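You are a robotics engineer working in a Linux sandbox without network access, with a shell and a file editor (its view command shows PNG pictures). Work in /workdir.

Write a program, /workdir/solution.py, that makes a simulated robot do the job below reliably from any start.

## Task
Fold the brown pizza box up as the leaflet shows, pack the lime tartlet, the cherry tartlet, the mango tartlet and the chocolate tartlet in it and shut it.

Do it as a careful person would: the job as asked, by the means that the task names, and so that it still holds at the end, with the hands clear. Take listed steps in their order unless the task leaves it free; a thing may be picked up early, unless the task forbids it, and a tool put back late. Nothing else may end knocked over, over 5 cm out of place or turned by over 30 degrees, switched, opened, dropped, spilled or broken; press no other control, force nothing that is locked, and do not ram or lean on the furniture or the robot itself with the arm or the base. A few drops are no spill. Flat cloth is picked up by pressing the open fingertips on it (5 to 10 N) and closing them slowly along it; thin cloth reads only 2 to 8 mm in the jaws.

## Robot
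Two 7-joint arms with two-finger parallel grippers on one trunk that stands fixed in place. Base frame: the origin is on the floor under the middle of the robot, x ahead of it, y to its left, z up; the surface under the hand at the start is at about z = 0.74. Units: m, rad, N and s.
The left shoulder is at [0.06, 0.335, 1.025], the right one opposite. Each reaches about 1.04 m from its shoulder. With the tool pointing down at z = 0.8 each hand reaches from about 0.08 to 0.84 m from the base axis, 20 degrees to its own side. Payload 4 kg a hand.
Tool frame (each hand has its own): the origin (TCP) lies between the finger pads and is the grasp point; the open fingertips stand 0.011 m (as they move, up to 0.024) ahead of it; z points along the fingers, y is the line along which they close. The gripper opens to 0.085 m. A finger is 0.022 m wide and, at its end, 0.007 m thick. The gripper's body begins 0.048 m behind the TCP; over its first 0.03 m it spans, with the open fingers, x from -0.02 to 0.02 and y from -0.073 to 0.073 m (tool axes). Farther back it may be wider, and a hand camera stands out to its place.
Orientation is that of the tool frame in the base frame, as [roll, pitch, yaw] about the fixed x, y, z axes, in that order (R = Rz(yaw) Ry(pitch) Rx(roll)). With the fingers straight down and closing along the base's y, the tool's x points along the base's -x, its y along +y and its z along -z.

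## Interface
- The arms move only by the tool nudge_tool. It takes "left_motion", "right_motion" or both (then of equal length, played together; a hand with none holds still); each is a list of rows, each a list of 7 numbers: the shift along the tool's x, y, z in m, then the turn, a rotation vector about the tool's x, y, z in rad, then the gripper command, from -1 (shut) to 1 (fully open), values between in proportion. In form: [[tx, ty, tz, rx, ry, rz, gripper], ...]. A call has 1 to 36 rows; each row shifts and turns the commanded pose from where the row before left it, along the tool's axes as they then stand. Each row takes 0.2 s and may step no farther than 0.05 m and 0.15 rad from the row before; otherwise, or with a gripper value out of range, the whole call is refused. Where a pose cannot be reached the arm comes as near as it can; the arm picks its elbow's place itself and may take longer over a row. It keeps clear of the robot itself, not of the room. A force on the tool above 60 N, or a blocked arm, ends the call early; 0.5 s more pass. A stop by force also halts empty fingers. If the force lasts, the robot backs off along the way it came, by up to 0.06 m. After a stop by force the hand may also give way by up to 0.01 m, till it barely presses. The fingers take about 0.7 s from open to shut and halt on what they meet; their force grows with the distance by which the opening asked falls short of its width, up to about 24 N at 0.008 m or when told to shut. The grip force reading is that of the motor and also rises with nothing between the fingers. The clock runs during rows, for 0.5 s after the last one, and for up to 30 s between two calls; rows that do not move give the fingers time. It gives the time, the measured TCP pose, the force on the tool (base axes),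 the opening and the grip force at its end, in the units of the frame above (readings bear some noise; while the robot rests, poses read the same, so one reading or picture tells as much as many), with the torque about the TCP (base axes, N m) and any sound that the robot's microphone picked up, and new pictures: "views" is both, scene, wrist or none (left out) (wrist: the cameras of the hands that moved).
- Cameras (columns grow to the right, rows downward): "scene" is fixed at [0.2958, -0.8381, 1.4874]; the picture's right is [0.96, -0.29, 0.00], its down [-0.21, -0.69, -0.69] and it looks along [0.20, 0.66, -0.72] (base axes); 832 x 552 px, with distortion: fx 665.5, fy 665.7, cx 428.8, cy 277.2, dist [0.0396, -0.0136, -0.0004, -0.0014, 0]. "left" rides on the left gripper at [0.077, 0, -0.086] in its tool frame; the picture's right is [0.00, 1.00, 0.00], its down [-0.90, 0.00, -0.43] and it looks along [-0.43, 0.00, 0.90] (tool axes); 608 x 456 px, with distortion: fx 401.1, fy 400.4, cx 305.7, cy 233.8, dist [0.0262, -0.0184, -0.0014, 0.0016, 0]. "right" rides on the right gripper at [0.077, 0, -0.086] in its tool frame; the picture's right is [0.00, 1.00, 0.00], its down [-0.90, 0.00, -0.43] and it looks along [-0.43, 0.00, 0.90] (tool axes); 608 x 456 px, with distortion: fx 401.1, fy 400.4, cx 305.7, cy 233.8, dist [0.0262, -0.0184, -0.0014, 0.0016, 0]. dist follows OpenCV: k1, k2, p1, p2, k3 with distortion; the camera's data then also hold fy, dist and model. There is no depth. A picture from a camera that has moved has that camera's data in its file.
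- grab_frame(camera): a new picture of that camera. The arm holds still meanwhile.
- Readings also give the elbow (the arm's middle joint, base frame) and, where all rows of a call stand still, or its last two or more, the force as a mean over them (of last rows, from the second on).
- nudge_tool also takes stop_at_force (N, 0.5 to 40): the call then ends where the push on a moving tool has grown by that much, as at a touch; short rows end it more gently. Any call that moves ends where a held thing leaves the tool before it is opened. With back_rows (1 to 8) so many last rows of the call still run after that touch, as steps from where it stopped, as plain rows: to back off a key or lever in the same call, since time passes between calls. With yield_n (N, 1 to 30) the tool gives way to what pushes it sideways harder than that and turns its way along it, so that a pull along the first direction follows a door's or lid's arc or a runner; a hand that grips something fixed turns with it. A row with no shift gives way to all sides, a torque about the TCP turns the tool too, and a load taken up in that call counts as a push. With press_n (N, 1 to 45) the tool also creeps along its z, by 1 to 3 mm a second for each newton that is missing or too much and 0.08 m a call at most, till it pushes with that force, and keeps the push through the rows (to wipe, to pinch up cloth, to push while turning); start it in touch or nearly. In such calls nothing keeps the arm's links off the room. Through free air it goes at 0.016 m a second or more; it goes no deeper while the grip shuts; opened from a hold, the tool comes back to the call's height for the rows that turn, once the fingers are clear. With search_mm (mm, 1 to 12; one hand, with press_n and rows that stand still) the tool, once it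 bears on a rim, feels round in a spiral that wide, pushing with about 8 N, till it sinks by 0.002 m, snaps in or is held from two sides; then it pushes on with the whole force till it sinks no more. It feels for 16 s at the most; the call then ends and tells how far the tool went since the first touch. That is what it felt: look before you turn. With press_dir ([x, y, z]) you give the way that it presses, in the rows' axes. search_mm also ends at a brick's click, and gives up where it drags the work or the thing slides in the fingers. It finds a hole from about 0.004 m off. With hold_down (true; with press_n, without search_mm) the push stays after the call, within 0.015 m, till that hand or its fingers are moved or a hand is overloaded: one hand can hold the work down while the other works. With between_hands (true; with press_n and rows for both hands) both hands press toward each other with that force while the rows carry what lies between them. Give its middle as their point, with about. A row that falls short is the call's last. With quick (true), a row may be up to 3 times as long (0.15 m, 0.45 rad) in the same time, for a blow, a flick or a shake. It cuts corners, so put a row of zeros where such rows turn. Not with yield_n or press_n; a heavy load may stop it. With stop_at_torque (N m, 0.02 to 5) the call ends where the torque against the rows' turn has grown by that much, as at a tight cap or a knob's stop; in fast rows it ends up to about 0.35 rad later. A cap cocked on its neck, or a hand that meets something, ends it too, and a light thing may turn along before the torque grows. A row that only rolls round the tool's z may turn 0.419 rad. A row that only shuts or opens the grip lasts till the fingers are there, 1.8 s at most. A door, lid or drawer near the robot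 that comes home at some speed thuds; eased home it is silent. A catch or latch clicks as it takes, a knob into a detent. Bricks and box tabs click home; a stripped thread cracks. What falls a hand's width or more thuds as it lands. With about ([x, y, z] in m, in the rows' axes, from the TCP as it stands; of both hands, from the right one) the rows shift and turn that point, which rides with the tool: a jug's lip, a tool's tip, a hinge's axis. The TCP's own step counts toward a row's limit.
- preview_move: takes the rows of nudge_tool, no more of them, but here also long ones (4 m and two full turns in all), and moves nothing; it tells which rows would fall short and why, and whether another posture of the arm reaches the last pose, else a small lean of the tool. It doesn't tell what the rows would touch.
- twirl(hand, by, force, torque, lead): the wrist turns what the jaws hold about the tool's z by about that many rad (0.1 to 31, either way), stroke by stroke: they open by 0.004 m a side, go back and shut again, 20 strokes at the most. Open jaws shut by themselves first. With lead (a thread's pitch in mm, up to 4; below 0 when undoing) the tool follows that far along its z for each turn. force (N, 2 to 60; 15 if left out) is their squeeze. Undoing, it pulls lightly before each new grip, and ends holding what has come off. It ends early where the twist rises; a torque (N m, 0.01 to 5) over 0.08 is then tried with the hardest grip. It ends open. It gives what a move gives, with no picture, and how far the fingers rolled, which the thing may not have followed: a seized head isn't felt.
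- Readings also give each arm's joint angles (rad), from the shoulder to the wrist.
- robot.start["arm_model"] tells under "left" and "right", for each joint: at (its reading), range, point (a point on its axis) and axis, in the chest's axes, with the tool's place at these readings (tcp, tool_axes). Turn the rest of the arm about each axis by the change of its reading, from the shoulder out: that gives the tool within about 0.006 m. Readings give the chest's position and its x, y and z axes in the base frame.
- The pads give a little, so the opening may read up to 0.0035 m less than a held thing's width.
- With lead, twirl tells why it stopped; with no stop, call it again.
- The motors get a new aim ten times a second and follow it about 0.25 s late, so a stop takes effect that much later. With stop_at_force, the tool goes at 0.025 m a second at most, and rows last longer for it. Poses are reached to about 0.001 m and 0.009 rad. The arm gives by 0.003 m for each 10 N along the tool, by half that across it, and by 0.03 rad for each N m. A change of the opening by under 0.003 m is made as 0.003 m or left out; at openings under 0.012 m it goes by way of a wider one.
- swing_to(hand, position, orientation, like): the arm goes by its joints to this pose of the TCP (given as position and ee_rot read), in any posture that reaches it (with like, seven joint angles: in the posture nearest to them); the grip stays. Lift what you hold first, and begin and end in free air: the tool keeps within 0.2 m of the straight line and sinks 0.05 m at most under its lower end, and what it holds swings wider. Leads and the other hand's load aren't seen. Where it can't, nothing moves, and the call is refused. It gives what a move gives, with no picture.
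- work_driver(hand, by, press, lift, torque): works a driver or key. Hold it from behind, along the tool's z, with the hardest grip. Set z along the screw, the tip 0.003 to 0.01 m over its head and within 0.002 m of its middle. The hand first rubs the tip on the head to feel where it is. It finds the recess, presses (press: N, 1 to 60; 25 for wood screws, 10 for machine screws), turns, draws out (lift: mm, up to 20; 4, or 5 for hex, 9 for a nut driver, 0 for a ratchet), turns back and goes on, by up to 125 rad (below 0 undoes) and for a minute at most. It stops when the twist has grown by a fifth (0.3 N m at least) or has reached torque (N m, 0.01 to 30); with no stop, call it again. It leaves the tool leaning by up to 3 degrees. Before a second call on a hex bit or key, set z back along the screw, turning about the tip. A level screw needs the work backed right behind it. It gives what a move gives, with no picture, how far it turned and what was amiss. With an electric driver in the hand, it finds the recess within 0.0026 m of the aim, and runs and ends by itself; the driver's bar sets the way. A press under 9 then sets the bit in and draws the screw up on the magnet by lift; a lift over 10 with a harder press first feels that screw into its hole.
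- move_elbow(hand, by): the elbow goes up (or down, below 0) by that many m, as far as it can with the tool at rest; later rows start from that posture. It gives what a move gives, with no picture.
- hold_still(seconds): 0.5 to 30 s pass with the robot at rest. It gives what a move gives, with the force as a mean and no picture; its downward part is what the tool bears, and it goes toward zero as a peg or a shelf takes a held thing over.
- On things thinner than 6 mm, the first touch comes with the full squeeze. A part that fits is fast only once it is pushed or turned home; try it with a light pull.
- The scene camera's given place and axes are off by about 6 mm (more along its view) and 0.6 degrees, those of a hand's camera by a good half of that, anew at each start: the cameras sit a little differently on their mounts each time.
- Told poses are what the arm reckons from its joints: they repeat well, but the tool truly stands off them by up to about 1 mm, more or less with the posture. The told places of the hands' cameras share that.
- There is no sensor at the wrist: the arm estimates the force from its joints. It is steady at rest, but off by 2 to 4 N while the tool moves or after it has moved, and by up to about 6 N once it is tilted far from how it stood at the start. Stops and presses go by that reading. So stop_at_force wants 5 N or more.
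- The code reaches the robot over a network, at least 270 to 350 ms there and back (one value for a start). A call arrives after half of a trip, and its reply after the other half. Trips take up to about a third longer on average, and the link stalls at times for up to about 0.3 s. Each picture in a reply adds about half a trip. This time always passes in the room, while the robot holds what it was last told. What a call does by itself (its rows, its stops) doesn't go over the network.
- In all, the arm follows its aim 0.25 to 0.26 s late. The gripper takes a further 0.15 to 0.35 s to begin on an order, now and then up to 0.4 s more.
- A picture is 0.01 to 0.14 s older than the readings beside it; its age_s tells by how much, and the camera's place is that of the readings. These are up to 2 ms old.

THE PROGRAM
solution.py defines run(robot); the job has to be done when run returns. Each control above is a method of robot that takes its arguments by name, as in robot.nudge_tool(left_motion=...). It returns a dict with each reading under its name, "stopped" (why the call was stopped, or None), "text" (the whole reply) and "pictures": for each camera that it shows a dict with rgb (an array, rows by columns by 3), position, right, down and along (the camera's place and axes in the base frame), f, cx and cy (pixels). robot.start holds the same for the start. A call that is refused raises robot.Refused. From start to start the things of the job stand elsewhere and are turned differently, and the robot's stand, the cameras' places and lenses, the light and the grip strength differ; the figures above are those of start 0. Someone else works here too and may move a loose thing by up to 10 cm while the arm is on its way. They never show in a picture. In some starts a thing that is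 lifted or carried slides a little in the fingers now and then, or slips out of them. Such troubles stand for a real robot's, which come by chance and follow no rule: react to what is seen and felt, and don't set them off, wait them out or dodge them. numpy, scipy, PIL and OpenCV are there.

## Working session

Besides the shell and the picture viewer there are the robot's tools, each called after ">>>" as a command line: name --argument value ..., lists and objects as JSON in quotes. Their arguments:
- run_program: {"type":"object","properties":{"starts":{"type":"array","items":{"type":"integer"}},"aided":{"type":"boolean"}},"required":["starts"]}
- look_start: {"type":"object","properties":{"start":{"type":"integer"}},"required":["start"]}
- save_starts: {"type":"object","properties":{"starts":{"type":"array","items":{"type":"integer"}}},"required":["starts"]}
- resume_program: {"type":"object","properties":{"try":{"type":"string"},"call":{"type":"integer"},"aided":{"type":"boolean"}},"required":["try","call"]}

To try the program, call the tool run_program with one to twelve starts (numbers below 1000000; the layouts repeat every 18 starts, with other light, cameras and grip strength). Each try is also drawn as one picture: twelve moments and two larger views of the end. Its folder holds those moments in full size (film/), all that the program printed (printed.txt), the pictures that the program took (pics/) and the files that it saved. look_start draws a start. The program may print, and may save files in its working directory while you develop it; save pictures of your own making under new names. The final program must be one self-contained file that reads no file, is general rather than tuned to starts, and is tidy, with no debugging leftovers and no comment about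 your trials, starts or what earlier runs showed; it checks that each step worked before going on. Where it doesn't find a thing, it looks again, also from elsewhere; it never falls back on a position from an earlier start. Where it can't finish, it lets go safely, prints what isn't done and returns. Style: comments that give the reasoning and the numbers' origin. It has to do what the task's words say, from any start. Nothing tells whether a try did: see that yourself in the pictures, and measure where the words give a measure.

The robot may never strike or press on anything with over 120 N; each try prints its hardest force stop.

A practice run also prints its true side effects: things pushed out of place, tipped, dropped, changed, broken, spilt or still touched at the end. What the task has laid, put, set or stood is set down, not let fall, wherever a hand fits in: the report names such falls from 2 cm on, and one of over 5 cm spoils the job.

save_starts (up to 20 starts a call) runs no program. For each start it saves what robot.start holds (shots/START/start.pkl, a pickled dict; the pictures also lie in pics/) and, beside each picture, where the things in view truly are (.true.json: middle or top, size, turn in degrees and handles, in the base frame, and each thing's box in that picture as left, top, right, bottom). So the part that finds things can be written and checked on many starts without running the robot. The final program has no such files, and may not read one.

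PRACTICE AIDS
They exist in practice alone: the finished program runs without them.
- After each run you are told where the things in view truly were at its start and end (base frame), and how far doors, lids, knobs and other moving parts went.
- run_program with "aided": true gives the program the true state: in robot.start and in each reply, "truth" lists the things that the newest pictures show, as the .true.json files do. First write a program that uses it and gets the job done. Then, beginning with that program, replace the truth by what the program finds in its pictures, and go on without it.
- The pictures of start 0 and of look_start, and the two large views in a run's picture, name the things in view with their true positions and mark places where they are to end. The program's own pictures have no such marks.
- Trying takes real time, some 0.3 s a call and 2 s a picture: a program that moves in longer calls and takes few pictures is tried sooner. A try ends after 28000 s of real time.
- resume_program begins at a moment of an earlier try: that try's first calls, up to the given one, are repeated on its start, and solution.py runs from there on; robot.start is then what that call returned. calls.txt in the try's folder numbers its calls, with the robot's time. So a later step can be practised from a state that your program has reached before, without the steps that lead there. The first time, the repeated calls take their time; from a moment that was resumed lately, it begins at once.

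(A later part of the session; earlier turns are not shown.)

```bash
cd /workdir; cat src/p5.py; sed -n 1,330p src/p6.py
```

```text
# --------------------------------------------------------------------------- paths of a finger on the card

# The shut fingers act as one peg. Its tip reaches 11 mm to the camera's side and the opposite one
# (the narrow sides), and 7 mm, higher up 12.5 mm, to the flat sides. Card yields at about 0.22 N m a
# crease, bends back by 15 degrees without a trace, and keeps 0.6 of a fold that is held for 8 s.
CREASE_MOMENT = 220     # N mm
KEPT = 0.6


class Fold:
    """A flat panel that a narrow side of the peg folds up by its free edge."""

    def __init__(self, crease, out, length, camera, lift):
        self.crease, self.out, self.length = vec(*crease, MID), out, length
        self.camera, self.lift = camera, lift      # lift: the force (N) at the edge that folds the panel

    def radial(self, angle):
        return cosd(angle) * self.out + sind(angle) * Z

    def normal(self, angle):
        return -sind(angle) * self.out + cosd(angle) * Z

    def angle_at(self, rise):
        return np.degrees(np.arcsin(rise / self.length))

    def way(self, angle, push=None, rows=1, depth=0, lean=0, off=0):
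        """The peg, leaning outward, against the panel at that angle, its tip `depth` past the edge."""
        along = -Z * cosd(lean) - self.out * sind(lean)
        edge = self.crease + self.length * self.radial(angle) - MID * self.normal(angle) + off * self.out
        corner = edge + depth * (along if angle + lean < 90 else -self.radial(angle))
        return Way(corner - 11 * self.normal(90 - lean), along, self.camera, 0, push, rows)

    def angle_under(self, tip, lean):
        """The angle of the panel on which the leaning peg's corner rests."""
        arm = tip + 11 * self.normal(90 - lean) - self.crease
        return np.degrees(np.arctan2(arm[2], arm @ self.out) + MID / np.hypot(arm[2], arm @ self.out))


def holding(place, lean, push, camera=-X):
    """Waypoints above the card, and from there down onto it, for the hand that holds the box."""
    along = unit(-Z - lean)
    axes = tool_axes(along, camera)
    tip = vec(*place, CARD + 11 * abs(axes[2, 0]) + 5 * abs(axes[2, 1]))
    return [Way(vec(*place, 100), along, camera, 0), Way(tip + 8 * Z)], [Way(tip, rows=2), Way(push=push, rows=3)]


def in_nooks(across):
    """Two pegs that cage the flat blank; for each its place, its way out of that, and its push.

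    One stands in the corner between a front ear and the inner wall, the other one in the notch between
    the opposite back ear and its wing. They press lightly on the table, so as not to ride over the card.
    """
    toward = unit(vec(-217 * across, 307, 0))
    return ((vec(99.3 * across, -157, 0), vec(0.7 * across, -0.7, 0), 2 * toward - 5 * Z),
            (vec(-118 * across, 150.3, 0), vec(-1.4 * across, 0.6, 0), -2 * toward - 5 * Z))


# The same for pushing the folded box away from the robot, by its far side and its far wing.
INSIDE_FAR_WALLS = ((vec(79, -20, 12), -1.5 * X, 0 * Z), (vec(73, 243, 12), -1.5 * X, 0 * Z))


def around_ear(across, end, angle):
    """The peg on an ear's outer face, low down and leaning away from it, so that it tips the side least.

    A side that tips in by 2 degrees sets the ear's corner on the floor, where it catches in a slot. So while the
    ear passes the slots, the peg slides toward the crease, and its friction holds the side out.
    """
    radial = cosd(angle) * end * Y - sind(angle) * across * X
    normal = -sind(angle) * end * Y - cosd(angle) * across * X
    radius = np.interp(angle, [-42, 0, 50, 110, 150], [36, 44, 40, 26, 34])
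    peg = MID + np.abs(normal) @ vec(11, 9, 0)
    return Way(vec(93 * across, 93.3 * end, 9) + radius * radial - peg * normal, -Z - 0.12 * end * Y, -X, 0)


def over_front(angle, radius, ahead=11, wall=90, push=None, rows=2):
    """The peg on the inner wall, `angle` from upright, as that rolls over the front wall, which stands at `wall`.

    The peg's middle is `ahead` of the touch. The two creases of the wall's top share the turn unevenly; `top` is
    the first one's measured part.
    """
    top = np.interp(angle, [0, 90, 130, 150, 165, 180], [0, 66, 88, 93, 85, 70])
    up = lambda tilt: vec(0, sind(tilt), cosd(tilt))
    touch = vec(0, -96.6, MID) + 42.9 * up(wall - 90) + 6.9 * up(top) + radius * up(angle) - MID * up(angle + 90)
    lean = np.interp(angle, [120, 160], [0, 0.1])
    push = CREASE_MOMENT / (radius + 3) * up(angle + 90) if push is None else vec(0, *push)
    return Way(touch + vec(0, ahead, -11 * lean), -Z - lean * Y, Y, 0, push, rows)


def at_foot(wall, turn, height, push=(0, 0), rows=2):
    """The peg against the foot of the inner wall (at y = `wall`), turned from a narrow side (0) to a flat one (90)."""
    tip = vec(0, wall + 11 * cosd(turn) + 12.5 * sind(turn), height)
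    return Way(tip, -Z - 0.12 * Y, turned(Z, turn) @ Y, 0, vec(0, *push), rows)


def lid_axes(slope):
    """Along the lid, and out of its inner face, when it has come that far from lying flat."""
    return vec(0, cosd(slope), sind(slope)), vec(0, -sind(slope), cosd(slope))


def lid_point(back, lid, distance):
    """A point on the lid's middle line and mid thickness, that far from its crease."""
    return vec(0, 96.8, MID) + 43 * lid_axes(back)[0] + distance * lid_axes(back + lid)[0]


def on_lid(back, lid, distance, lean, force=None, drag=0.0, rows=1):
    """The peg, leaning away from the box, with its tip against the lid's outer face."""
    along, inward = lid_axes(back + lid)
    if force is None:
        force = CREASE_MOMENT / (distance + np.interp(back, [80, 90], [30, 0]))
    # As the lid comes over, the touch wanders from the peg's bulge to its tip's far corner.
    peg = np.interp(back + lid + lean - 90, [0, 35, 80, 100], [12.5, 7, 7, -7]) * vec(0, -cosd(lean), sind(lean))
    return Way(lid_point(back, lid, distance) - MID * inward - peg, vec(0, -sind(lean), -cosd(lean)), -X, 0,
               force * (inward + drag * along), rows)


def at_front(y, z, lean, push=None, rows=1):
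    """The peg, leaning out over the front wall, with its corner that faces the box at (y, z)."""
    side, up = lid_axes(lean)
    return Way(vec(0, y, z) - 11 * side, -up, Y, 0, push, rows)

# --------------------------------------------------------------------------- the job

# Where a finger comes down beside the blank to take hold of an edge (box frame).
BITE_SPOTS = vec((-153, 0, 0), (153, 0, 0), (-141, 243, 0), (141, 243, 0), (0, -209, 0), (0, 376, 0))
# Where the tartlets go: room for the fingers all round, and for the wings and the flap along the walls.
SLOTS = [vec(36, 40, CARD), vec(-36, 40, CARD), vec(36, -34, CARD), vec(-36, -34, CARD)]
SAG = 15                # a held tartlet can slide this far down before its rim leaves the fingertips
# Places of the fingertips (x, y to the hand's own side, z) from which the cameras look outward for tartlets.
LOOKOUTS = [(600, 330, 350), (600, 150, 330), (440, 420, 330), (440, 150, 330)]

# How the creases stand when a step has worked, and when it has broken off and the card has sprung back.
LOCKED = {'front': 89.5, 'top': 85, 'inner': 94,
          **dict.fromkeys(['near side', 'far side', 'near front ear', 'far front ear'], 89)}
FRONT_STATES = [{}, *[{'front': 45, 'top': 18 + inner / 2.5, 'inner': inner} for inner in (5, 23, 42, 60)]]
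RAISED_STATES = [{'back': 43, 'lid': 15}, {'back': 30, 'lid': 37}, {'back': 8, 'lid': 10}]
SHUT_STATES = [{'back': 89, 'lid': 91,
                **dict.fromkeys(['flap', 'near wing', 'far wing', 'near back ear', 'far back ear'], 89)},
               {'back': 51, 'lid': 55, 'flap': 66}, {'back': 43, 'lid': 15, 'flap': 66}]
SHUT = 169              # from this slope on the flap is behind the wall; a lid that doesn't hold springs back to 105


class Job:
    """The steps of the job. Each one starts from a fresh look and ends with one that checks it."""

    def __init__(self, robot):
        self.arms = Arms(robot)
        self.mounts = {hand: np.zeros(6) for hand in HANDS}
        self.box = self.table = None
        self.front = self.rear = None       # the hands on the front wall's side and on the lid's side
        self.tartlets = {}                  # where each was last seen or set down, in the room
        self.sighted = set()                # those that have been seen since they were last asked for
        self.fallen = set()                 # those that slipped out and have to be set down properly
        self.bias = np.zeros(3)             # from where the box is seen to where it is felt
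        self.extra = dict.fromkeys(PANELS, 0)       # how much farther a crease has to be folded on another try

    # ------------------------------------------------------------------ seeing

    def shoot(self, paths):
        """Moves, comes to rest and takes a picture with each hand that moved."""
        self.arms.travel(paths, views='wrist')
        pictures = [Picture(self.arms.reply['pictures'][hand], self.mounts[hand], self.arms.gap[hand] < 5)
                    for hand in paths]
        for found in map(find_tartlets, pictures):
            self.tartlets.update(found)
            self.sighted.update(found)
        return pictures

    def headroom(self):
        return max(self.box.height() + 40, 110)

    def rise(self, hand):
        """A waypoint straight above the hand that clears the box."""
        tip, along = self.arms.tip(hand), self.arms.measured(hand)[1][:, 2] @ self.arms.frame.axes
        return Way(self.arms.nearest(hand, vec(*tip[:2], max(tip[2], self.headroom())), along))

    def shoot_box(self, higher=0):
        """One camera above the tray and one above the lid, each looking toward its end of the box.

        When the lid stands up, the front hand stays outside and tilts to look in, which shows the whole floor.
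        """
        self.arms.frame = upright = Frame(hand=self.box.frame.hand)
        standing = self.headroom() > 150
        views = (((-130, 240, 0.55), (207, 320, 0)) if standing else ((-62, 230, 0), (262, 230, 0)))
        paths = {}
        for hand, camera, (y, z, tilt) in zip((self.front, self.rear), (Y, -Y), views):
            tip, along = upright.from_room(self.box.frame.to_room((0, y, z + higher))), -Z + tilt * Y
            paths[hand] = [self.rise(hand), Way(self.arms.nearest(hand, tip, along), along, camera, 0)]
        return self.shoot(paths)

    def look(self, creases=(), guesses=({},)):
        """Finds the box anew and measures the named creases.

        Each guess holds angles that a step may have left; the one that suits the pictures best is taken.
        """
        folds = [{**self.box.folds, **guess} for guess in guesses]
        frame = self.box.frame
        # A good fit finds 0.8 of the outline and a wrong one 0.4; glare and things beside the box lie between.
        for higher, enough in ((0, 0.7), (50, 0.6), (0, 0.5)):
            boxes = [Box(frame, guess) for guess in folds]
            self.box = max(boxes, key=Box.height)
            pictures = self.shoot_box(higher)
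            box, share = refine(pictures, best_fit(pictures, boxes, creases), creases)
            # A box that has moved far is looked at again from right above its new place.
            if share > enough and np.linalg.norm(box.frame.origin - frame.origin) < 30:
                self.box, self.arms.frame = box, box.frame.shifted(self.bias)
                return
            frame = box.frame
        raise Trouble('the box does not look as it should')

    def look_out(self, names):
        """Looks around from one place after another until the named tartlets have been seen."""
        self.arms.frame, pictures = ROOM, []
        self.sighted -= set(names)
        for x, y, z in LOOKOUTS:
            pictures += self.shoot({hand: [self.rise(hand), Way(vec(x, side * y, z), -Z, -side * Y, 0)]
                                    for hand, side in zip(HANDS, (1, -1))})
            if self.sighted.issuperset(names):
                return pictures
        pictures += self.shoot_box()
        if not self.sighted.issuperset(names):
            raise Trouble('not in sight: the %s tartlet' % min(set(names) - self.sighted))
        return pictures

    def survey(self):
        """Finds the blank, the tartlets, the table's edge and the leaflet, and calibrates the hand cameras."""
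        self.arms.frame, paths = ROOM, {}
        for hand, side in zip(HANDS, (1, -1)):
            paths[hand] = [Way(vec(420, side * 230, 350), -Z, -X, 0)]
            if np.abs(np.subtract(self.arms.reply[hand + '_joint angles'], POSTURE)).max() > 2:
                self.arms.swing(hand, paths[hand][0].tip)
        first = self.shoot(paths)
        self.box = search_blank(first)
        self.front, self.rear = HANDS[::-1] if self.box.frame.hand > 0 else HANDS
        # Between the two views each hand makes a quarter turn, which tells its camera's offset from the box's.
        second = self.shoot_box()
        for mount in self.mounts.values():
            mount[:] = 0
        self.box, share = refine(first + second, refine(first + second, self.box)[0], calibrate=True)
        if share < 0.6:
            raise Trouble('the blank was not found')
        around = self.look_out([name for name in FILLINGS if name not in self.tartlets])
        self.table = Table(second + around, self.box, self.tartlets)

    # ------------------------------------------------------------------ handling a tartlet

    def grasp_for(self, name, hand, lean):
        """The fingers' direction and the camera's side for taking a tartlet where it stands (room frame).

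        The hand leans by `lean` toward the robot, or as its reach demands, and turns if a finger would have no room.
        """
        place, walls = self.tartlets[name], rim(self.box)[0][0]
        walls = walls[(walls[:, 2] > 6) & (walls[:, 2] < 120), :2]
        others = [spot[:2] for other, spot in self.tartlets.items() if other != name]

        def room(camera):
            fingers = place[:2] + np.outer([-41, 41], np.cross(Z, camera)[:2])
            return min([20, *(np.linalg.norm(fingers - spot, axis=1).min() - 27 for spot in others),
                        np.linalg.norm(fingers[:, None] - walls, axis=2).min(initial=20)])

        side = 1 if hand == 'left' else -1
        camera = max((turned(Z, side * yaw) @ -X for yaw in (0, 30, -30, 60, 90)), key=room)
        leaning = [-Z * cosd(angle) - camera * sind(angle)
                   for angle in sorted(range(-15, 36, 5), key=lambda angle: abs(angle - lean))]
        return min(leaning, key=lambda along: sum(np.linalg.norm(self.arms.overreach(hand, place + height * Z, along))
                                                  for height in (5, 65))), camera

    @staticmethod
    def grip_offset(along):
        """From a tartlet's foot to the fingertips that hold it by the rim, 4 mm clear of the ground."""
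        return RIM * Z + along * (RIM - 4 - 11 * np.hypot(*along[:2])) / -along[2]

    def pick(self, name, hand, lean=0):
        """Takes a tartlet by its rim; returns the fingers' direction."""
        arms = self.arms
        arms.frame, other = ROOM, HANDS[hand == 'left']
        arms.travel({other: [self.rise(other), Way(vec(430, 430 if other == 'left' else -430, 260), -Z, -X)]})
        for _ in range(4):
            place, (along, camera) = self.tartlets[name], self.grasp_for(name, hand, lean)
            offset = self.grip_offset(along)
            ways = [Way(place + offset + 60 * Z, along, camera, 85)]
            if np.linalg.norm(arms.tip(hand) - ways[0].tip) > 40:
                over = arms.nearest(hand, place + offset + self.headroom() * Z, along)
                ways = [self.rise(hand), Way(over, along, camera, 85)] + ways
            # It may have been moved while the hand was on its way, so the last look is from right above it.
            seen = find_tartlets(self.shoot({hand: ways})[0]).get(name)
            if seen is None:
                arms.move({hand: [self.rise(hand)]})
                self.look_out([name])
                raise Trouble('the %s tartlet was not where it had been' % name)
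            if np.linalg.norm(seen - place) < 15:
                break
        arms.move({hand: [Way(seen + offset + 48 * Z, gap=70, rows=3)]})
        arms.move({hand: [Way(seen + offset + self.ground(seen) * Z)]}, stop_at_force=8)
        # The fluted rim is 51 to 53 mm across and the grip grows by 2.6 N a mm, while 7 N leave a dent.
        # The jaws chatter on the soft pastry if they creep up to it, so each try is one clean step.
        for gap in (51, 50, 49, 48, 47):
            with suppress(Trouble):         # the first touch is at times taken for a lost grip
                arms.move({hand: [Way(gap=60, rows=4), Way(gap=gap, rows=4)]})
            arms.wait(0.8)
            if self.gripping(hand, 1.5):
                return along, camera
        self.let_go(name, hand)
        raise Trouble('the %s tartlet is not in the fingers' % name)

    def gripping(self, hand, force=1.0):
        return 45 < self.arms.opening(hand) < 56 and self.arms.reply[hand + '_grip_force'] >= force

    def ground(self, place):
        """The height of what lies under a place: card or the table."""
        x, y, _ = self.box.frame.from_room(place)
        flat = self.box.folds['back'] < 10
        return CARD if abs(x) < 91 and -97 < y < (323 if flat else 97) else 0

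    def carry(self, name, hand, grasp, route):
        """Carries the held tartlet's foot along (room place, fingers' direction) pairs and sets it down."""
        arms, (along, camera) = self.arms, grasp
        route = [(vec(*self.tartlets[name][:2], route[0][0][2]), along)] + route
        ways = [Way(place + self.grip_offset(direction), direction, camera, rows=2) for place, direction in route]
        try:
            try:
                arms.move({hand: ways[:-1]}, step=25)
            except Trouble:
                # One that has only slid in the fingers is set down and taken anew, but not on top of a wall.
                if not self.gripping(hand) or arms.tip(hand)[2] < ways[-2].tip[2] - 10:
                    raise
                arms.move({hand: ways[-2:-1]}, step=25)
            with suppress(Trouble):     # one that has slid touches down early
                arms.move({hand: [ways[-1], Way()]}, stop_at_force=8)
            if not self.gripping(hand):
                raise Trouble('the %s tartlet slipped out' % name)
            if arms.tip(hand)[2] > ways[-1].tip[2] + SAG + 5:
                arms.move({hand: ways[-2::-1]}, step=25)
                raise Trouble('something stands where the %s tartlet is to go' % name)
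        except Trouble:
            self.fallen.add(name)
            raise
        finally:
            # Also after a stop: a tartlet that is still held is lowered until it stands, never let fall.
            self.let_go(name, hand)

    def let_go(self, name, hand):
        arms = self.arms
        offset = self.grip_offset(arms.measured(hand)[1][:, 2])
        place = (arms.tip(hand) - offset) * vec(1, 1, 0)
        down = place + offset + self.ground(place) * Z
        if self.gripping(hand) and arms.tip(hand)[2] > down[2] + 3:
            with suppress(Trouble):
                arms.move({hand: [Way(down)]}, stop_at_force=6)
        self.tartlets[name] = place
        with suppress(Trouble):
            arms.move({hand: [Way(gap=63, rows=4)]})
        arms.move({hand: [Way(gap=63), Way(arms.tip(hand) + 10 * Z, rows=2), Way(arms.tip(hand) + 65 * Z)]})

    def carry_height(self, name, places):
        """A tartlet goes just above the table, so that a slip does no harm, unless another is in the way."""
        line = np.vstack([np.linspace(start[:2], end[:2], 30) for start, end in zip(places, places[1:])])
        near = any(np.linalg.norm(line - spot[:2], axis=1).min() < 82
                   for other, spot in self.tartlets.items() if other != name)
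        return SAG + (33 if near else 3)

    def make_room(self, frames, margin):
        """Sets aside any tartlet that the box, going through these places, or the fingers at its edges would hit."""
        pegs = [place + 8 * out for across in SIDES for place, out, _ in in_nooks(across)]
        outline = np.vstack([np.vstack([rim(Box(frame, self.box.folds))[0][0, ::3], frame.to_room(pegs)])[:, :2]
                             for frame in frames])
        spots = frames[-1].to_room(BITE_SPOTS)[:, :2]

        def clearance(places):
            """Beyond the tartlet's radius of 27 mm, the card gets 5 mm and a finger 21."""
            places = places[..., :2]
            return np.minimum(KDTree(outline).query(places)[0] - 32, KDTree(spots).query(places)[0] - 48)

        for name in FILLINGS:
            if clearance(self.tartlets[name]) >= margin:
                continue
            hand = 'left' if self.tartlets[name][1] > 0 else 'right'
            self.arms.frame = ROOM
            free = GRID[::3, ::3][mean_over(self.table.top, 0, 45)[::3, ::3] > 0.98]
            free = free[(clearance(free) > margin + 15) & (np.abs(free[:, 1]) < 540)]
            for other, place in self.tartlets.items():
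                free = free[np.linalg.norm(free - place, axis=1) > (100 if other != name else 0)]
            free = [place for place in free[np.argsort(np.linalg.norm(free - self.tartlets[name], axis=1))]
                    if place[0] > 370 and not self.arms.overreach(hand, place + 60 * Z).any()]
            if not free:
                raise Trouble('no room to set the %s tartlet aside' % name)
            grasp = self.pick(name, hand)
            height = self.carry_height(name, [self.tartlets[name], free[0]])
            self.carry(name, hand, grasp, [(free[0] + height * Z, grasp[0]), (free[0], grasp[0])])
            self.look()

    # ------------------------------------------------------------------ placing the box

    def slide_box(self, lowest, highest, choices):
        """Slides the box square in front of the robot, its floor's middle between these x.

        Both pegs take their places against the card, in the best of the `choices`, and move as one.
        """
        arms, side = self.arms, self.box.frame.hand
        hands = (self.front, self.rear)

        def course():
            x, y, _ = pose = self.box.frame.pose
            inset = min((highest - lowest) / 2, 15)
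            goal = vec(np.clip(x, lowest + inset, highest - inset), side * np.clip(side * y, -105, -75), 0)
            return [Frame(*between, side) for between in np.linspace(pose, goal, 9)]

        def leeway(pegs):
            """The pegs must stay on the table and off the leaflet, and should be in reach when upright."""
            tips = [(hand, frame.to_room(peg[0])) for frame in frames for hand, peg in zip(hands, pegs)]
            return min(min(tip[0] - self.table.edge,
                           np.linalg.norm(self.table.leaflet - tip, axis=1).min(initial=99) - 20,
                           30 - np.linalg.norm(arms.overreach(hand, tip)) / 4) for hand, tip in tips)

        def ways(hand, peg):
            place, out, push = peg

            def at(frame, off=0, height=0, force=0 * Z, rows=1):
                tip = frame.to_room(place + off * out)
                along = unit(arms.overreach(hand, tip) - WRIST * Z)
                tip = arms.nearest(hand, tip + (height + 11 * np.hypot(*along[:2])) * Z, along)
                return Way(tip, along, frame.axes @ -X, 0, frame.axes @ force, rows)

            first, last, down = frames[0], frames[-1], push * Z
            return ([self.rise(hand), at(first, 9, 100)],
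                    [at(first, 9, 10), at(first, 9, 0, down, 3), Way(), at(first, 0, 0, push, 4), Way()]
                    + [at(frame, 0, 0, push, rows) for frame in frames[1:]]
                    + [Way(rows=2), at(last, 4, 0, down, 2), at(last, 4, 6, rows=2), at(last, 4, 70)])

        for _ in range(4):
            x, y, yaw = self.box.frame.pose
            if lowest <= x <= highest and -120 <= side * y <= -60 and abs(yaw) < 2:
                return
            self.make_room(course()[1:], 8)
            arms.frame, frames = ROOM, course()
            pegs = max(choices, key=leeway)
            stride = max(np.linalg.norm(frames[1].to_room(peg[0]) - frames[0].to_room(peg[0])) for peg in pegs)
            rows = 1 + int(stride / 8)
            paths = {hand: ways(hand, peg) for hand, peg in zip(hands, pegs)}
            arms.travel({hand: path[0] for hand, path in paths.items()})
            arms.move({hand: path[1] for hand, path in paths.items()})
            self.box = Box(frames[-1], self.box.folds)
            self.look()
        raise Trouble('the box does not slide into place')

    def place_blank(self):
        """Both arms must reach all edges, and a finger needs 30 mm between the far edge and the leaflet."""
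        leaflet, edge = self.table.leaflet, self.table.edge
        beside = np.abs(leaflet[:, 1] * self.box.frame.hand - 10) < 260
        highest = min(562, leaflet[beside, 0].min(initial=1000) - 182)
```

```bash
cd /workdir; sed -n 331,729p src/p6.py
```

```text
        lowest = max(edge + 150, min(490, highest - 20))
        if lowest > highest - 10:
            # The table's edge must not lie where a finger feels for the card: let the near edges overhang instead.
            lowest, highest = edge + 101, edge + 111
        self.slide_box(lowest, highest, [in_nooks(across) for across in SIDES])
        self.make_room([self.box.frame], 4)

    def leave_edge(self):
        """A box that was folded at the table's edge is pushed to where it stands wholly on the table."""
        self.slide_box(self.table.edge + 145, 640, [INSIDE_FAR_WALLS])

    # ------------------------------------------------------------------ folding

    def approach(self, paths):
        """Brings both hands in from their own ends of the box, so that they don't meet on the way."""
        apart = max(0, 230 - (paths[self.rear][0].tip[1] - paths[self.front][0].tip[1])) / 2
        first = {}
        for hand, end in ((self.front, -1), (self.rear, 1)):
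            way = paths[hand][0]
            first[hand] = [Way(self.arms.nearest(hand, way.tip + vec(0, end * apart, 20), way.along),
                               way.along, way.camera, way.gap)]
        self.arms.travel(first)
        self.arms.move(paths)

    def leave(self):
        """Lifts both hands off the box and draws them apart."""
        tips = {hand: self.arms.tip(hand) for hand in HANDS}
        apart = max(0, 230 - (tips[self.rear][1] - tips[self.front][1])) / 2
        paths = {}
        for hand, end in ((self.front, -1), (self.rear, 1)):
            above = self.rise(hand)
            paths[hand] = [Way(tips[hand] + 3 * Z, rows=2), above, Way(above.tip + end * apart * Y)]
        self.arms.move(paths)

    def bite(self, hand, fold, squeeze, rises):
        """Lifts a panel that lies flat on the table, where no finger gets under it.

        The peg presses against the card's edge and takes it up by friction, first a little and then far
        enough for the crease to keep 12 degrees. Each touch also measures where the edge is.
        """
        arms, out = self.arms, fold.out

        def lifting(angle):
            return (-squeeze * np.interp(angle, [15, 35], [1, 0.8]) * fold.radial(angle)
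                    + fold.lift * min(1, 0.13 + 0.095 * angle) * fold.normal(angle))

        for rise in rises:
            # A light push on the table keeps the tip as low as it can be.
            arms.move({hand: [fold.way(0, -4 * Z, 2, off=3), Way(rows=2), fold.way(0, -4 * Z),
                              Way(push=-squeeze * out - 3 * Z, rows=3), Way(rows=2)]})
            miss = (arms.tip(hand) - fold.way(0).tip) @ out
            if abs(miss) > 6 or arms.force(hand) @ out > -0.35 * squeeze:
                raise Trouble('the edge is not where it was seen')
            arms.frame = arms.frame.shifted(miss * out)
            angles = fold.angle_at(np.r_[0, 0, np.arange(1, min(rise, 6)), np.arange(6, rise, 2), rise])
            arms.move({hand: [fold.way(0, -squeeze * out - 3 * Z, 2)] + [fold.way(a, lifting(a)) for a in angles]})
            if arms.force(hand) @ out > -0.3 * squeeze:
                raise Trouble('the finger slipped off the edge')
            # Card that snaps back loses its set, so it is eased down.
            back = np.linspace(1, 0.35, 5)[1:] * angles[-1]
            arms.move({hand: [fold.way(a, -0.7 * squeeze * fold.radial(a)) for a in back]
                       + [fold.way(back[-1], rows=3, off=4)]})

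    def push_up(self, hand, fold, start, top, lean, ears=0.0):
        """Folds a panel that stands `start` degrees off the table on to `top`; returns the force's course."""
        # The tip starts on the table, in case the panel has sprung back farther than expected.
        depth = min(fold.length * sind(start), 12)

        def push(angle):
            lift = fold.lift * min(1, 0.2 + (angle - start) / 25)
            if angle < 40:      # the edge is still carried by friction
                inward = min(2 + 1.85 * fold.lift, 1.1 * fold.lift / sind(angle))
                return -inward * fold.out + Z * (lift - inward * sind(angle)) / cosd(angle)
            if angle < 90:
                return -fold.out * lift / sind(angle)
            return (lift + ears * max(0, angle - 131)) * fold.normal(angle)

        angles = [*np.arange(start, 45, 3), *np.arange(max(start, 48), top, 6), top, top, top]
        self.arms.move({hand: [fold.way(start, -3 * Z, 2, depth, off=4), Way(rows=2),
                               fold.way(start, push(start) - 3 * Z, 3, depth)]
                        + [fold.way(a, push(a), depth=np.interp(a, [12, 50, 70], [depth, 12, 9]),
                                    lean=np.interp(a, [50, top], [0, lean])) for a in angles]})
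        return push

    def start_fold(self, fold, start, pusher, holder, hold, squeeze, rise):
        """Holds the box and gets the peg under the edge of a panel; returns the angle from which to push on."""
        arms = self.arms
        self.make_room([self.box.frame], 0)
        outside = fold.way(0, off=7) if start < 11 else fold.way(start, off=10)
        self.approach({holder: hold[0],
                       pusher: [Way(vec(*outside.tip[:2], 100), -Z, fold.camera, 0), Way(outside.tip + 8 * Z)]})
        if start >= 11:
            arms.move({holder: hold[1]})
            return start
        arms.move({holder: hold[1], pusher: [fold.way(0, -4 * Z, 3, off=5)]})
        self.bite(pusher, fold, squeeze, (3, rise))
        return 12 if fold.length < 50 else 5

    def crease(self, name, fold, pusher, holder, hold, top, least, ears=0.0):
        """Folds a panel past its place, to `top`, so that it springs back to at least `least`."""
        if self.box.folds[name] >= least:
            return
        arms, lean, top = self.arms, 12, min(top + self.extra[name], 165)
        start = self.start_fold(fold, self.box.folds[name], pusher, holder, hold, 21, 25 if fold.length > 40 else 20)
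        aim = top - 3
        push = self.push_up(pusher, fold, start, aim, lean, ears)
        for _ in range(3):
            short = top - fold.angle_under(arms.tip(pusher), lean)
            if short < 1:
                break
            aim += short
            arms.move({pusher: [fold.way(aim, push(top), 2, 9, lean), Way(rows=2)]})
        arms.wait(8)
        arms.move({pusher: [fold.way(a, fold.lift * fold.normal(a) * max(0, (a / top - KEPT) / (1 - KEPT)), 1, 9,
                                     np.interp(a, [50, top], [0, lean])) for a in np.arange(top, KEPT * top - 15, -8)]})
        self.leave()
        self.look([name], [{name: KEPT * top}])
        if self.box.folds[name] < least:
            if self.box.folds[name] > least - 20:
                self.extra[name] += (least + 3 - self.box.folds[name]) / KEPT
            raise Trouble('the %s stands at %.0f degrees' % (name, self.box.folds[name]))

    def crease_across(self, name, across, y, half_width, length, **angles):
        """A side or a wing. The arm on that end of the box reaches farther, so it takes the far place of the two.

        The other hand holds the card down in line with the push and leans out of the pusher's way.
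        """
        own, other = (self.rear, self.front) if y > 100 else (self.front, self.rear)
        pusher, holder = (own, other) if across > 0 else (other, own)
        hold = holding((-40 * across, y), (-0.42 if across > 0 else 0.15) * X, vec(8 * across, 0, -36))
        self.crease(name, Fold((across * half_width, y), across * X, length, -X, 6), pusher, holder, hold, **angles)

    def fold_side(self, across):
        # Sides that lean out leave the front wall without a stop; past 92 degrees their ears catch on the floor.
        self.crease_across(SIDES[across] + ' side', across, 0, 91.4, 43.3, top=145, least=82, ears=0.6)

    def fold_wing(self, across):
        # Wings that lean in a little find their own way inside the walls as the lid comes down.
        self.crease_across(SIDES[across] + ' wing', across, 243, 87, 35.5, top=156, least=89)

    def fold_flap(self):
        # Left short of square, the flap later presses against the front wall, and that keeps the lid shut.
        self.crease('flap', Fold((0, 322.7), Y, 35, -Y, 6), self.rear, self.front,
                    holding((0, 175), -0.4 * Y, vec(0, 8, -36)), top=112, least=56)

    def fold_ears(self, end):
        arms, top = self.arms, 149
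        pusher, holder = (self.front, self.rear) if end < 0 else (self.rear, self.front)
        names = {across: '%s %s ear' % (word, 'front' if end < 0 else 'back') for across, word in SIDES.items()}
        hold = holding((0, -125 * end), -0.3 * end * Y, -15 * Z)
        self.approach({holder: hold[0] + hold[1], pusher: [Way(vec(0, 130 * end, 100), -Z, -X, 0)]})
        for across in [across for across, name in names.items() if self.box.folds[name] < 68]:
            start = around_ear(across, end, -42)
            arms.move({pusher: [Way(start.tip + 70 * Z), start]
                       + [around_ear(across, end, a) for a in [*range(-30, top, 10), top]]})
            arms.wait(4)
            # On the way back the peg must not slide outward along the ear: that would drag the side open.
            back = [around_ear(across, end, a) for a in range(top - 10, 104, -10)]
            clear = back[-1].tip + 27 * end * Y
            arms.move({pusher: back + [Way(clear, rows=4), Way(clear + 70 * Z)]})
        self.leave()
        self.look([*names.values(), 'near side', 'far side'], [dict.fromkeys(names.values(), 83)])
        if min(self.box.folds[name] for name in names.values()) < 68:
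            raise Trouble('an ear still stands out')

    def roll(self, holder_push, *ways):
        """Moves the front hand while the rear one goes over to a new force (y, z) that answers its push."""
        rows = sum(way.rows for way in ways)
        self.arms.move({self.front: list(ways), self.rear: [Way(push=vec(0, *holder_push), rows=rows)]})

    def raise_front(self):
        """Raises the front wall and bends its inner wall over until that is level, with the peg on top."""
        # A wall that has sprung back from an earlier try is curled, so it is pushed along the arc of its chord.
        top, curl = np.minimum(np.cumsum([self.box.folds['top'], self.box.folds['inner']]), [42, 102])
        chord = vec(42.9, 6.9, 41.6) @ np.exp(1j * np.radians([0, top, curl]))
        fold, lead = Fold((0, -96.6), -Y, abs(chord), Y, 275 / abs(chord)), np.angle(chord, deg=True)
        hold = holding((0, 80), 0.6 * Y, vec(0, -4, -36))
        start = self.start_fold(fold, min(self.box.folds['front'] + lead, 12), self.front, self.rear, hold, 13, 44)
        self.push_up(self.front, fold, start, 97 + 0.8 * lead, 0)
        # Pushed against its stop, the front wall levers the ears inward, where the inner wall would land on them.
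        # So the fingertip slides onto the free edge, draws the wall back by 6 degrees, and presses straight down.
        first = np.clip(curl + 15, 48, 98)
        self.roll((-3, -38), *[over_front(angle, 36, -11) for angle in (25, 35) if angle > curl + 10],
                  over_front(first - 2, 41, -11, 92), over_front(first, 41.6, 3, 92, (2, -3), 5))
        self.roll((0, -38), over_front(first, 41.6, 3, 86, (-1, -6), 4),
                  *[over_front(angle, 41.6, 3, 86, (-1, -6)) for angle in np.arange(first, 92, 10)])

    def fold_front(self):
        """Rolls the front wall over the ears, without letting go, until its two tabs click into the floor."""
        arms, hand, roll = self.arms, self.front, self.roll
        if arms.clicks >= 2 and self.box.folds['front'] > 80:
            self.box.folds.update(LOCKED)
            return
        self.raise_front()
        roll((0, -38), over_front(100, 33, wall=88), over_front(110, 33), over_front(120, 34), over_front(130, 35))
        # The holder bears down harder as the tabs scrape over the floor, which takes up to 27 N.
        roll((5, -46), over_front(140, 36), over_front(148, 37), over_front(155, 38))
        roll((12, -50), over_front(160, 38, push=(-14, -1)), over_front(165, 38, push=(-22, 0), rows=3))
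        roll((18, -50), over_front(170, 38, push=(-27, 1), rows=3), over_front(175, 38, push=(-30, 2), rows=3),
             over_front(180, 38, push=(-30, 0), rows=4))
        # Now the inner wall lies against the ears, which tells where the box is more exactly than the cameras.
        wall = arms.tip(hand)[1] - 11
        if wall < -100 or arms.force(hand)[1] > -12:
            raise Trouble('the front wall has slipped from under the finger')
        felt = arms.frame.to_room((0, wall + 89.8, 0))
        # Turned to a flat side, the fingers widen above the wall and press its top, which drives the tabs home.
        roll((7, -40), at_foot(wall, 0, 12, (-14, 2), 4),
             *[at_foot(wall, turn, 12, (-14, 0)) for turn in range(15, 91, 15)])
        roll((6, -36), at_foot(wall, 90, 6, (-13, -12), 4), at_foot(wall, 90, 5, (-13, -36), 8), Way(rows=2))
        roll((0, -30), at_foot(wall + 1, 90, 8, rows=5), at_foot(wall + 15, 90, 12), at_foot(wall + 25, 90, 70))
        self.leave()
        if arms.clicks < 2:
            raise Trouble("the front wall's tabs did not click home")
        self.box.folds.update(LOCKED)
        self.look((), FRONT_STATES)
        if self.box.folds['front'] < 80:
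            raise Trouble('the front wall has sprung open again')
        self.bias = np.clip(self.box.frame.from_room(felt)[1], -4, 4) * Y
        arms.frame = self.box.frame.shifted(self.bias)

    # ------------------------------------------------------------------ the lid

    def raise_lid(self):
        """Folds the back wall up; it springs back to about 45 degrees and leaves the lid standing open."""
        arms, hand, holder, flap = self.arms, self.rear, self.front, self.box.folds['flap']
        # The holder stands well inside, or the tray would tip over its front edge, and leans away from the lid.
        hold = holding((0, -35), -0.58 * Y, -25 * Z, Y)
        toward_robot = max(0, self.box.frame.pose[0] - 530) / WRIST * X

        def by_flap(slope, radius=14, gap=0, pull=3):
            radial, (along, inward) = lid_axes(slope + flap)[0], lid_axes(slope)
            return Way(lid_point(slope / 2, slope / 2, 182.9) + radius * radial, toward_robot - radial, -X, gap,
                       pull * along + 1.2 * min(1, slope / 25) * inward)

        def under(slope, off=0):
            way = on_lid(slope / 2, slope / 2, 184.2, 48, 0)
            return Way(lid_point(slope / 2, slope / 2, 184.2) - MID * lid_axes(slope)[1] + 20 * way.along
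                       - 12.5 * vec(0, -cosd(48), sind(48)) + off * Y, way.along, -X, 0)

        if self.box.slope() < 18:
            # Lifted by its flap and set back, the lid stays high enough for a finger to get under it.
            self.approach({holder: hold[0], hand: [by_flap(0, 100, 26, 0), by_flap(0, 45, 26, 0)]})
            arms.move({holder: hold[1], hand: [by_flap(0, 14, 26, 0), Way(gap=0, rows=6)]})
            arms.move({hand: [by_flap(slope) for slope in (0, 1, *range(4, 65, 4))]})
            arms.wait(4)
            arms.move({hand: [by_flap(slope, pull=0) for slope in range(60, 23, -4)]
                       + [Way(gap=26, rows=5), by_flap(24, 55, 26, 0)]})
        else:
            self.approach({holder: hold[0] + hold[1], hand: [Way(vec(0, 380, self.headroom() + 20), -Z, -X, 0)]})
        start = under(16, 45)
        # The back wall's crease is the stiffer one, so it only folds if the finger pushes close to it.
        arms.move({hand: [Way(start.tip + 70 * Z, start.along, -X, 0), start]
                   + [under(slope) for slope in range(16, 41, 6)]
                   + [on_lid(*at) for at in ((23, 25, 162, 50), (28, 32, 160, 58), (30, 32, 160, 65), (31, 32, 110, 65),
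                                             (33, 30, 60, 63), (38, 30, 45, 57))]}, step=20)
        arms.move({hand: [on_lid(back, 30, 45, np.interp(back, [40, 90], [57, 20])) for back in range(45, 91, 5)]
                   + [on_lid(90, 35, 45, 20, 6, 0.4, 3)]}, step=20)
        arms.wait(6)
        arms.move({hand: [on_lid(back, np.interp(back, [45, 90], [15, 30]), 45, np.interp(back, [52, 102], [57, 20]), 0)
                          for back in range(90, 44, -5)]}, step=20)
        tip = arms.tip(hand)
        arms.move({hand: [Way(tip + vec(0, 100, 40)), Way(tip + vec(0, 190, 140))],
                   holder: [Way(arms.tip(holder) + 3 * Z, rows=2), Way(arms.tip(holder) + 100 * Z)]})
        self.look(['back', 'lid'], RAISED_STATES)
        if self.box.slope() < 45:
            raise Trouble('the back wall is not up')

    def shut(self):
        """One hand brings the lid over; the other backs the box, and is then a shoehorn for the flap."""
        arms, hand, other = self.arms, self.rear, self.front
        if self.box.slope() >= SHUT:
            return
        start = on_lid(44, 16, 45, 57, 0)
        # The tartlets fill the floor, so the box isn't held down but backed by its front wall.
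        self.approach({other: [at_front(-112, 90, 45), at_front(-112, 36, 45), at_front(-97.9, 36, 45, Y, 4)],
                       hand: [Way(vec(0, 360, 260), -Z - 0.5 * Y, -X, 0),
                              Way(start.tip + vec(0, 170, 90), start.along)]})
        arms.move({hand: [Way(start.tip + vec(0, 100, 40)), start]
                   + [on_lid(back, np.interp(back, [50, 90], [19, 30]), 45, np.interp(back, [50, 90], [57, 20]))
                      for back in range(50, 91, 5)]}, step=20)
        # Sliding forward on the lid keeps the back wall upright and gains the leverage for the flap.
        arms.move({hand: [on_lid(90, lid, np.interp(lid, [39, 69], [45, 80]), np.interp(lid, [39, 69], [20, 40]),
                                 drag=0.3) for lid in (*range(33, 70, 3), 71)]})
        # The flap's edge now hangs 25 mm above the wall and 12 mm outside it. The peg folds it in and stands on the
        # wall with its side 4 mm inside, so that the edge can only slide down into the box.
        arms.move({other: [at_front(-104, 38, 45, rows=2), at_front(-114, 56, 8), at_front(-85, 48, 8, 4 * Y, 10),
                           at_front(-85, 46, 8, vec(0, 4, -8), 4)]})
        down = [on_lid(90, lid, 80, 40, force, 0.2, 2) for lid, force in zip(range(73, 86, 3), (6, 9, 10, 10, 8))]
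        arms.move({hand: down + [Way(rows=2)]})
        if arms.tip(hand)[2] > down[-1].tip[2] + 5:
            raise Trouble('the flap does not go in')
        # The shoehorn draws out, and presses the lid home near its front edge.
        arms.move({other: [at_front(-88, 50, 8, rows=3), at_front(-96, 62, 15), at_front(-90, 90, 25),
                           at_front(-55, 90, 25), at_front(-55, 72, 25), at_front(-55, 54, 25, -2 * Z, 8),
                           Way(rows=2)]})
        arms.move({hand: [Way(arms.tip(hand) + vec(0, 20, 30), rows=4), Way(vec(0, 180, 130))]})
        arms.wait(4)        # for the creases to set
        arms.move({other: [at_front(-55, 62, 25, rows=5), at_front(-70, 130, 25)]})
        arms.wait(3)        # for a lid that doesn't hold to show it
        self.look(['lid'], SHUT_STATES)
        if self.box.slope() < SHUT:
            raise Trouble('the lid does not stay shut')

    # ------------------------------------------------------------------ packing

    def packed(self, name):
        """Whether a tartlet has been set on the box's floor, clear of the wings and the flap."""
        return name not in self.fallen and np.abs(self.box.frame.from_room(self.tartlets[name]) - 2 * Y)[:2].max() < 49

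    def pack_one(self, name):
        """Takes a tartlet to a free slot: low beside the box, and then just high enough over a wall."""
        behind = self.box.frame.from_room(self.tartlets[name])[1] > 100
        hand = self.rear if behind else self.front
        # Beside the lid the hand has to lean by 15 degrees to keep its body clear of it.
        grasp = along, camera = self.pick(name, hand, 15 if behind else 0)
        beside = -Z * cosd(15) - camera * sind(15) if behind else along
        self.fallen.discard(name)
        frame = self.box.frame
        x, y, _ = start = frame.from_room(self.tartlets[name])
        others = [frame.from_room(place) for other, place in self.tartlets.items() if other != name]
        inside = max(abs(x), abs(y)) < 90

        def merit(slot):
            """Room comes first. Then the slot on the tartlet's own side, so that it passes over no other."""
            room = min(66, *(np.linalg.norm(slot - place) for place in others))
            return room - (np.linalg.norm(slot - start) / 50 if inside else (slot[1] > 0) != behind)

        slot = max(SLOTS, key=merit)
        # From behind the lid the way leads round its near side, from elsewhere over the front wall.
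        if inside:
            route = [start]
        elif behind:
            route = [vec(x, max(y, 300), 0), vec(-128, 300, 0)] if x > -112 else [start]
            route.append(vec(-128, slot[1], 0))
        else:
            route = [vec(x, min(y, -143), 0), vec(slot[0], -143, 0)]
        route, slot = [frame.to_room(place) for place in route], frame.to_room(slot)
        low = self.carry_height(name, [self.tartlets[name]] + route) * Z
        high = (SAG + (36 if inside else 50)) * Z       # the tartlets are 30 mm high and the walls 45
        self.carry(name, hand, grasp, [(route[0] + low, along), *[(place + low, beside) for place in route[1:]],
                                       *[(route[-1] + high, beside)] * 2,
                                       (slot * vec(1, 1, 0) + high, along), (slot, along)])

    def pack(self):
        for name in FILLINGS:
            if not self.packed(name):
                self.pack_one(name)
                self.sighted.clear()
                self.look(['back', 'lid'])      # the open lid sinks a little as time goes by
        if len(self.sighted) < len(FILLINGS):
            self.look_out(set(FILLINGS) - self.sighted)
        if not all(map(self.packed, FILLINGS)):
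            raise Trouble('a tartlet is not in the box')

    # ------------------------------------------------------------------ the whole

    def steps(self):
        """Each step's name, its work, and what to measure after a failed try (as `look` takes it)."""
        return [('find the things', self.survey, ()),
                ('slide the blank into reach', self.place_blank, ()),
                ('fold the near side', lambda: self.fold_side(-1), (['near side'],)),
                ('fold the far side', lambda: self.fold_side(1), (['far side'],)),
                ('fold the front ears', lambda: self.fold_ears(-1), (['near front ear', 'far front ear'],)),
                ('fold the back ears', lambda: self.fold_ears(1), (['near back ear', 'far back ear'],)),
                ('lock the front wall', self.fold_front, (['front'], FRONT_STATES)),
                ('crease the near wing', lambda: self.fold_wing(-1), (['near wing'],)),
                ('crease the far wing', lambda: self.fold_wing(1), (['far wing'],)),
                ('crease the flap', self.fold_flap, (['flap'],)),
                ("slide the box back from the table's edge", self.leave_edge, ()),
                ('raise the back wall', self.raise_lid, (['back', 'lid'], RAISED_STATES)),
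                ('pack the tartlets', self.pack, (['back', 'lid'],)),
                ('shut the lid', self.shut, (['lid'], SHUT_STATES))]

    def attempt(self, work, review, tries):
        """Does a step; after a failure the hands draw back, the box is looked at, and the step begins again."""
        for count in range(tries):
            try:
                if count:
                    self.arms.withdraw(130)
                    if self.table:
                        self.look(*review)
                work()
                return True
            except Trouble as trouble:
                print('  trouble:', trouble)
        return False


def run(robot):
    job = Job(robot)
    steps = job.steps()
    for index, (_, work, review) in enumerate(steps):
        # Any of the four tartlets may be moved or slip, so packing gets more tries.
        if not job.attempt(work, review, 8 if work == job.pack else 4):
            with suppress(Trouble):
                job.arms.withdraw(150)
            print('Not done: ' + '; '.join(step[0] for step in steps[index:]) + '.')
            return
    print('Done: the box is folded, packed and shut.')
```

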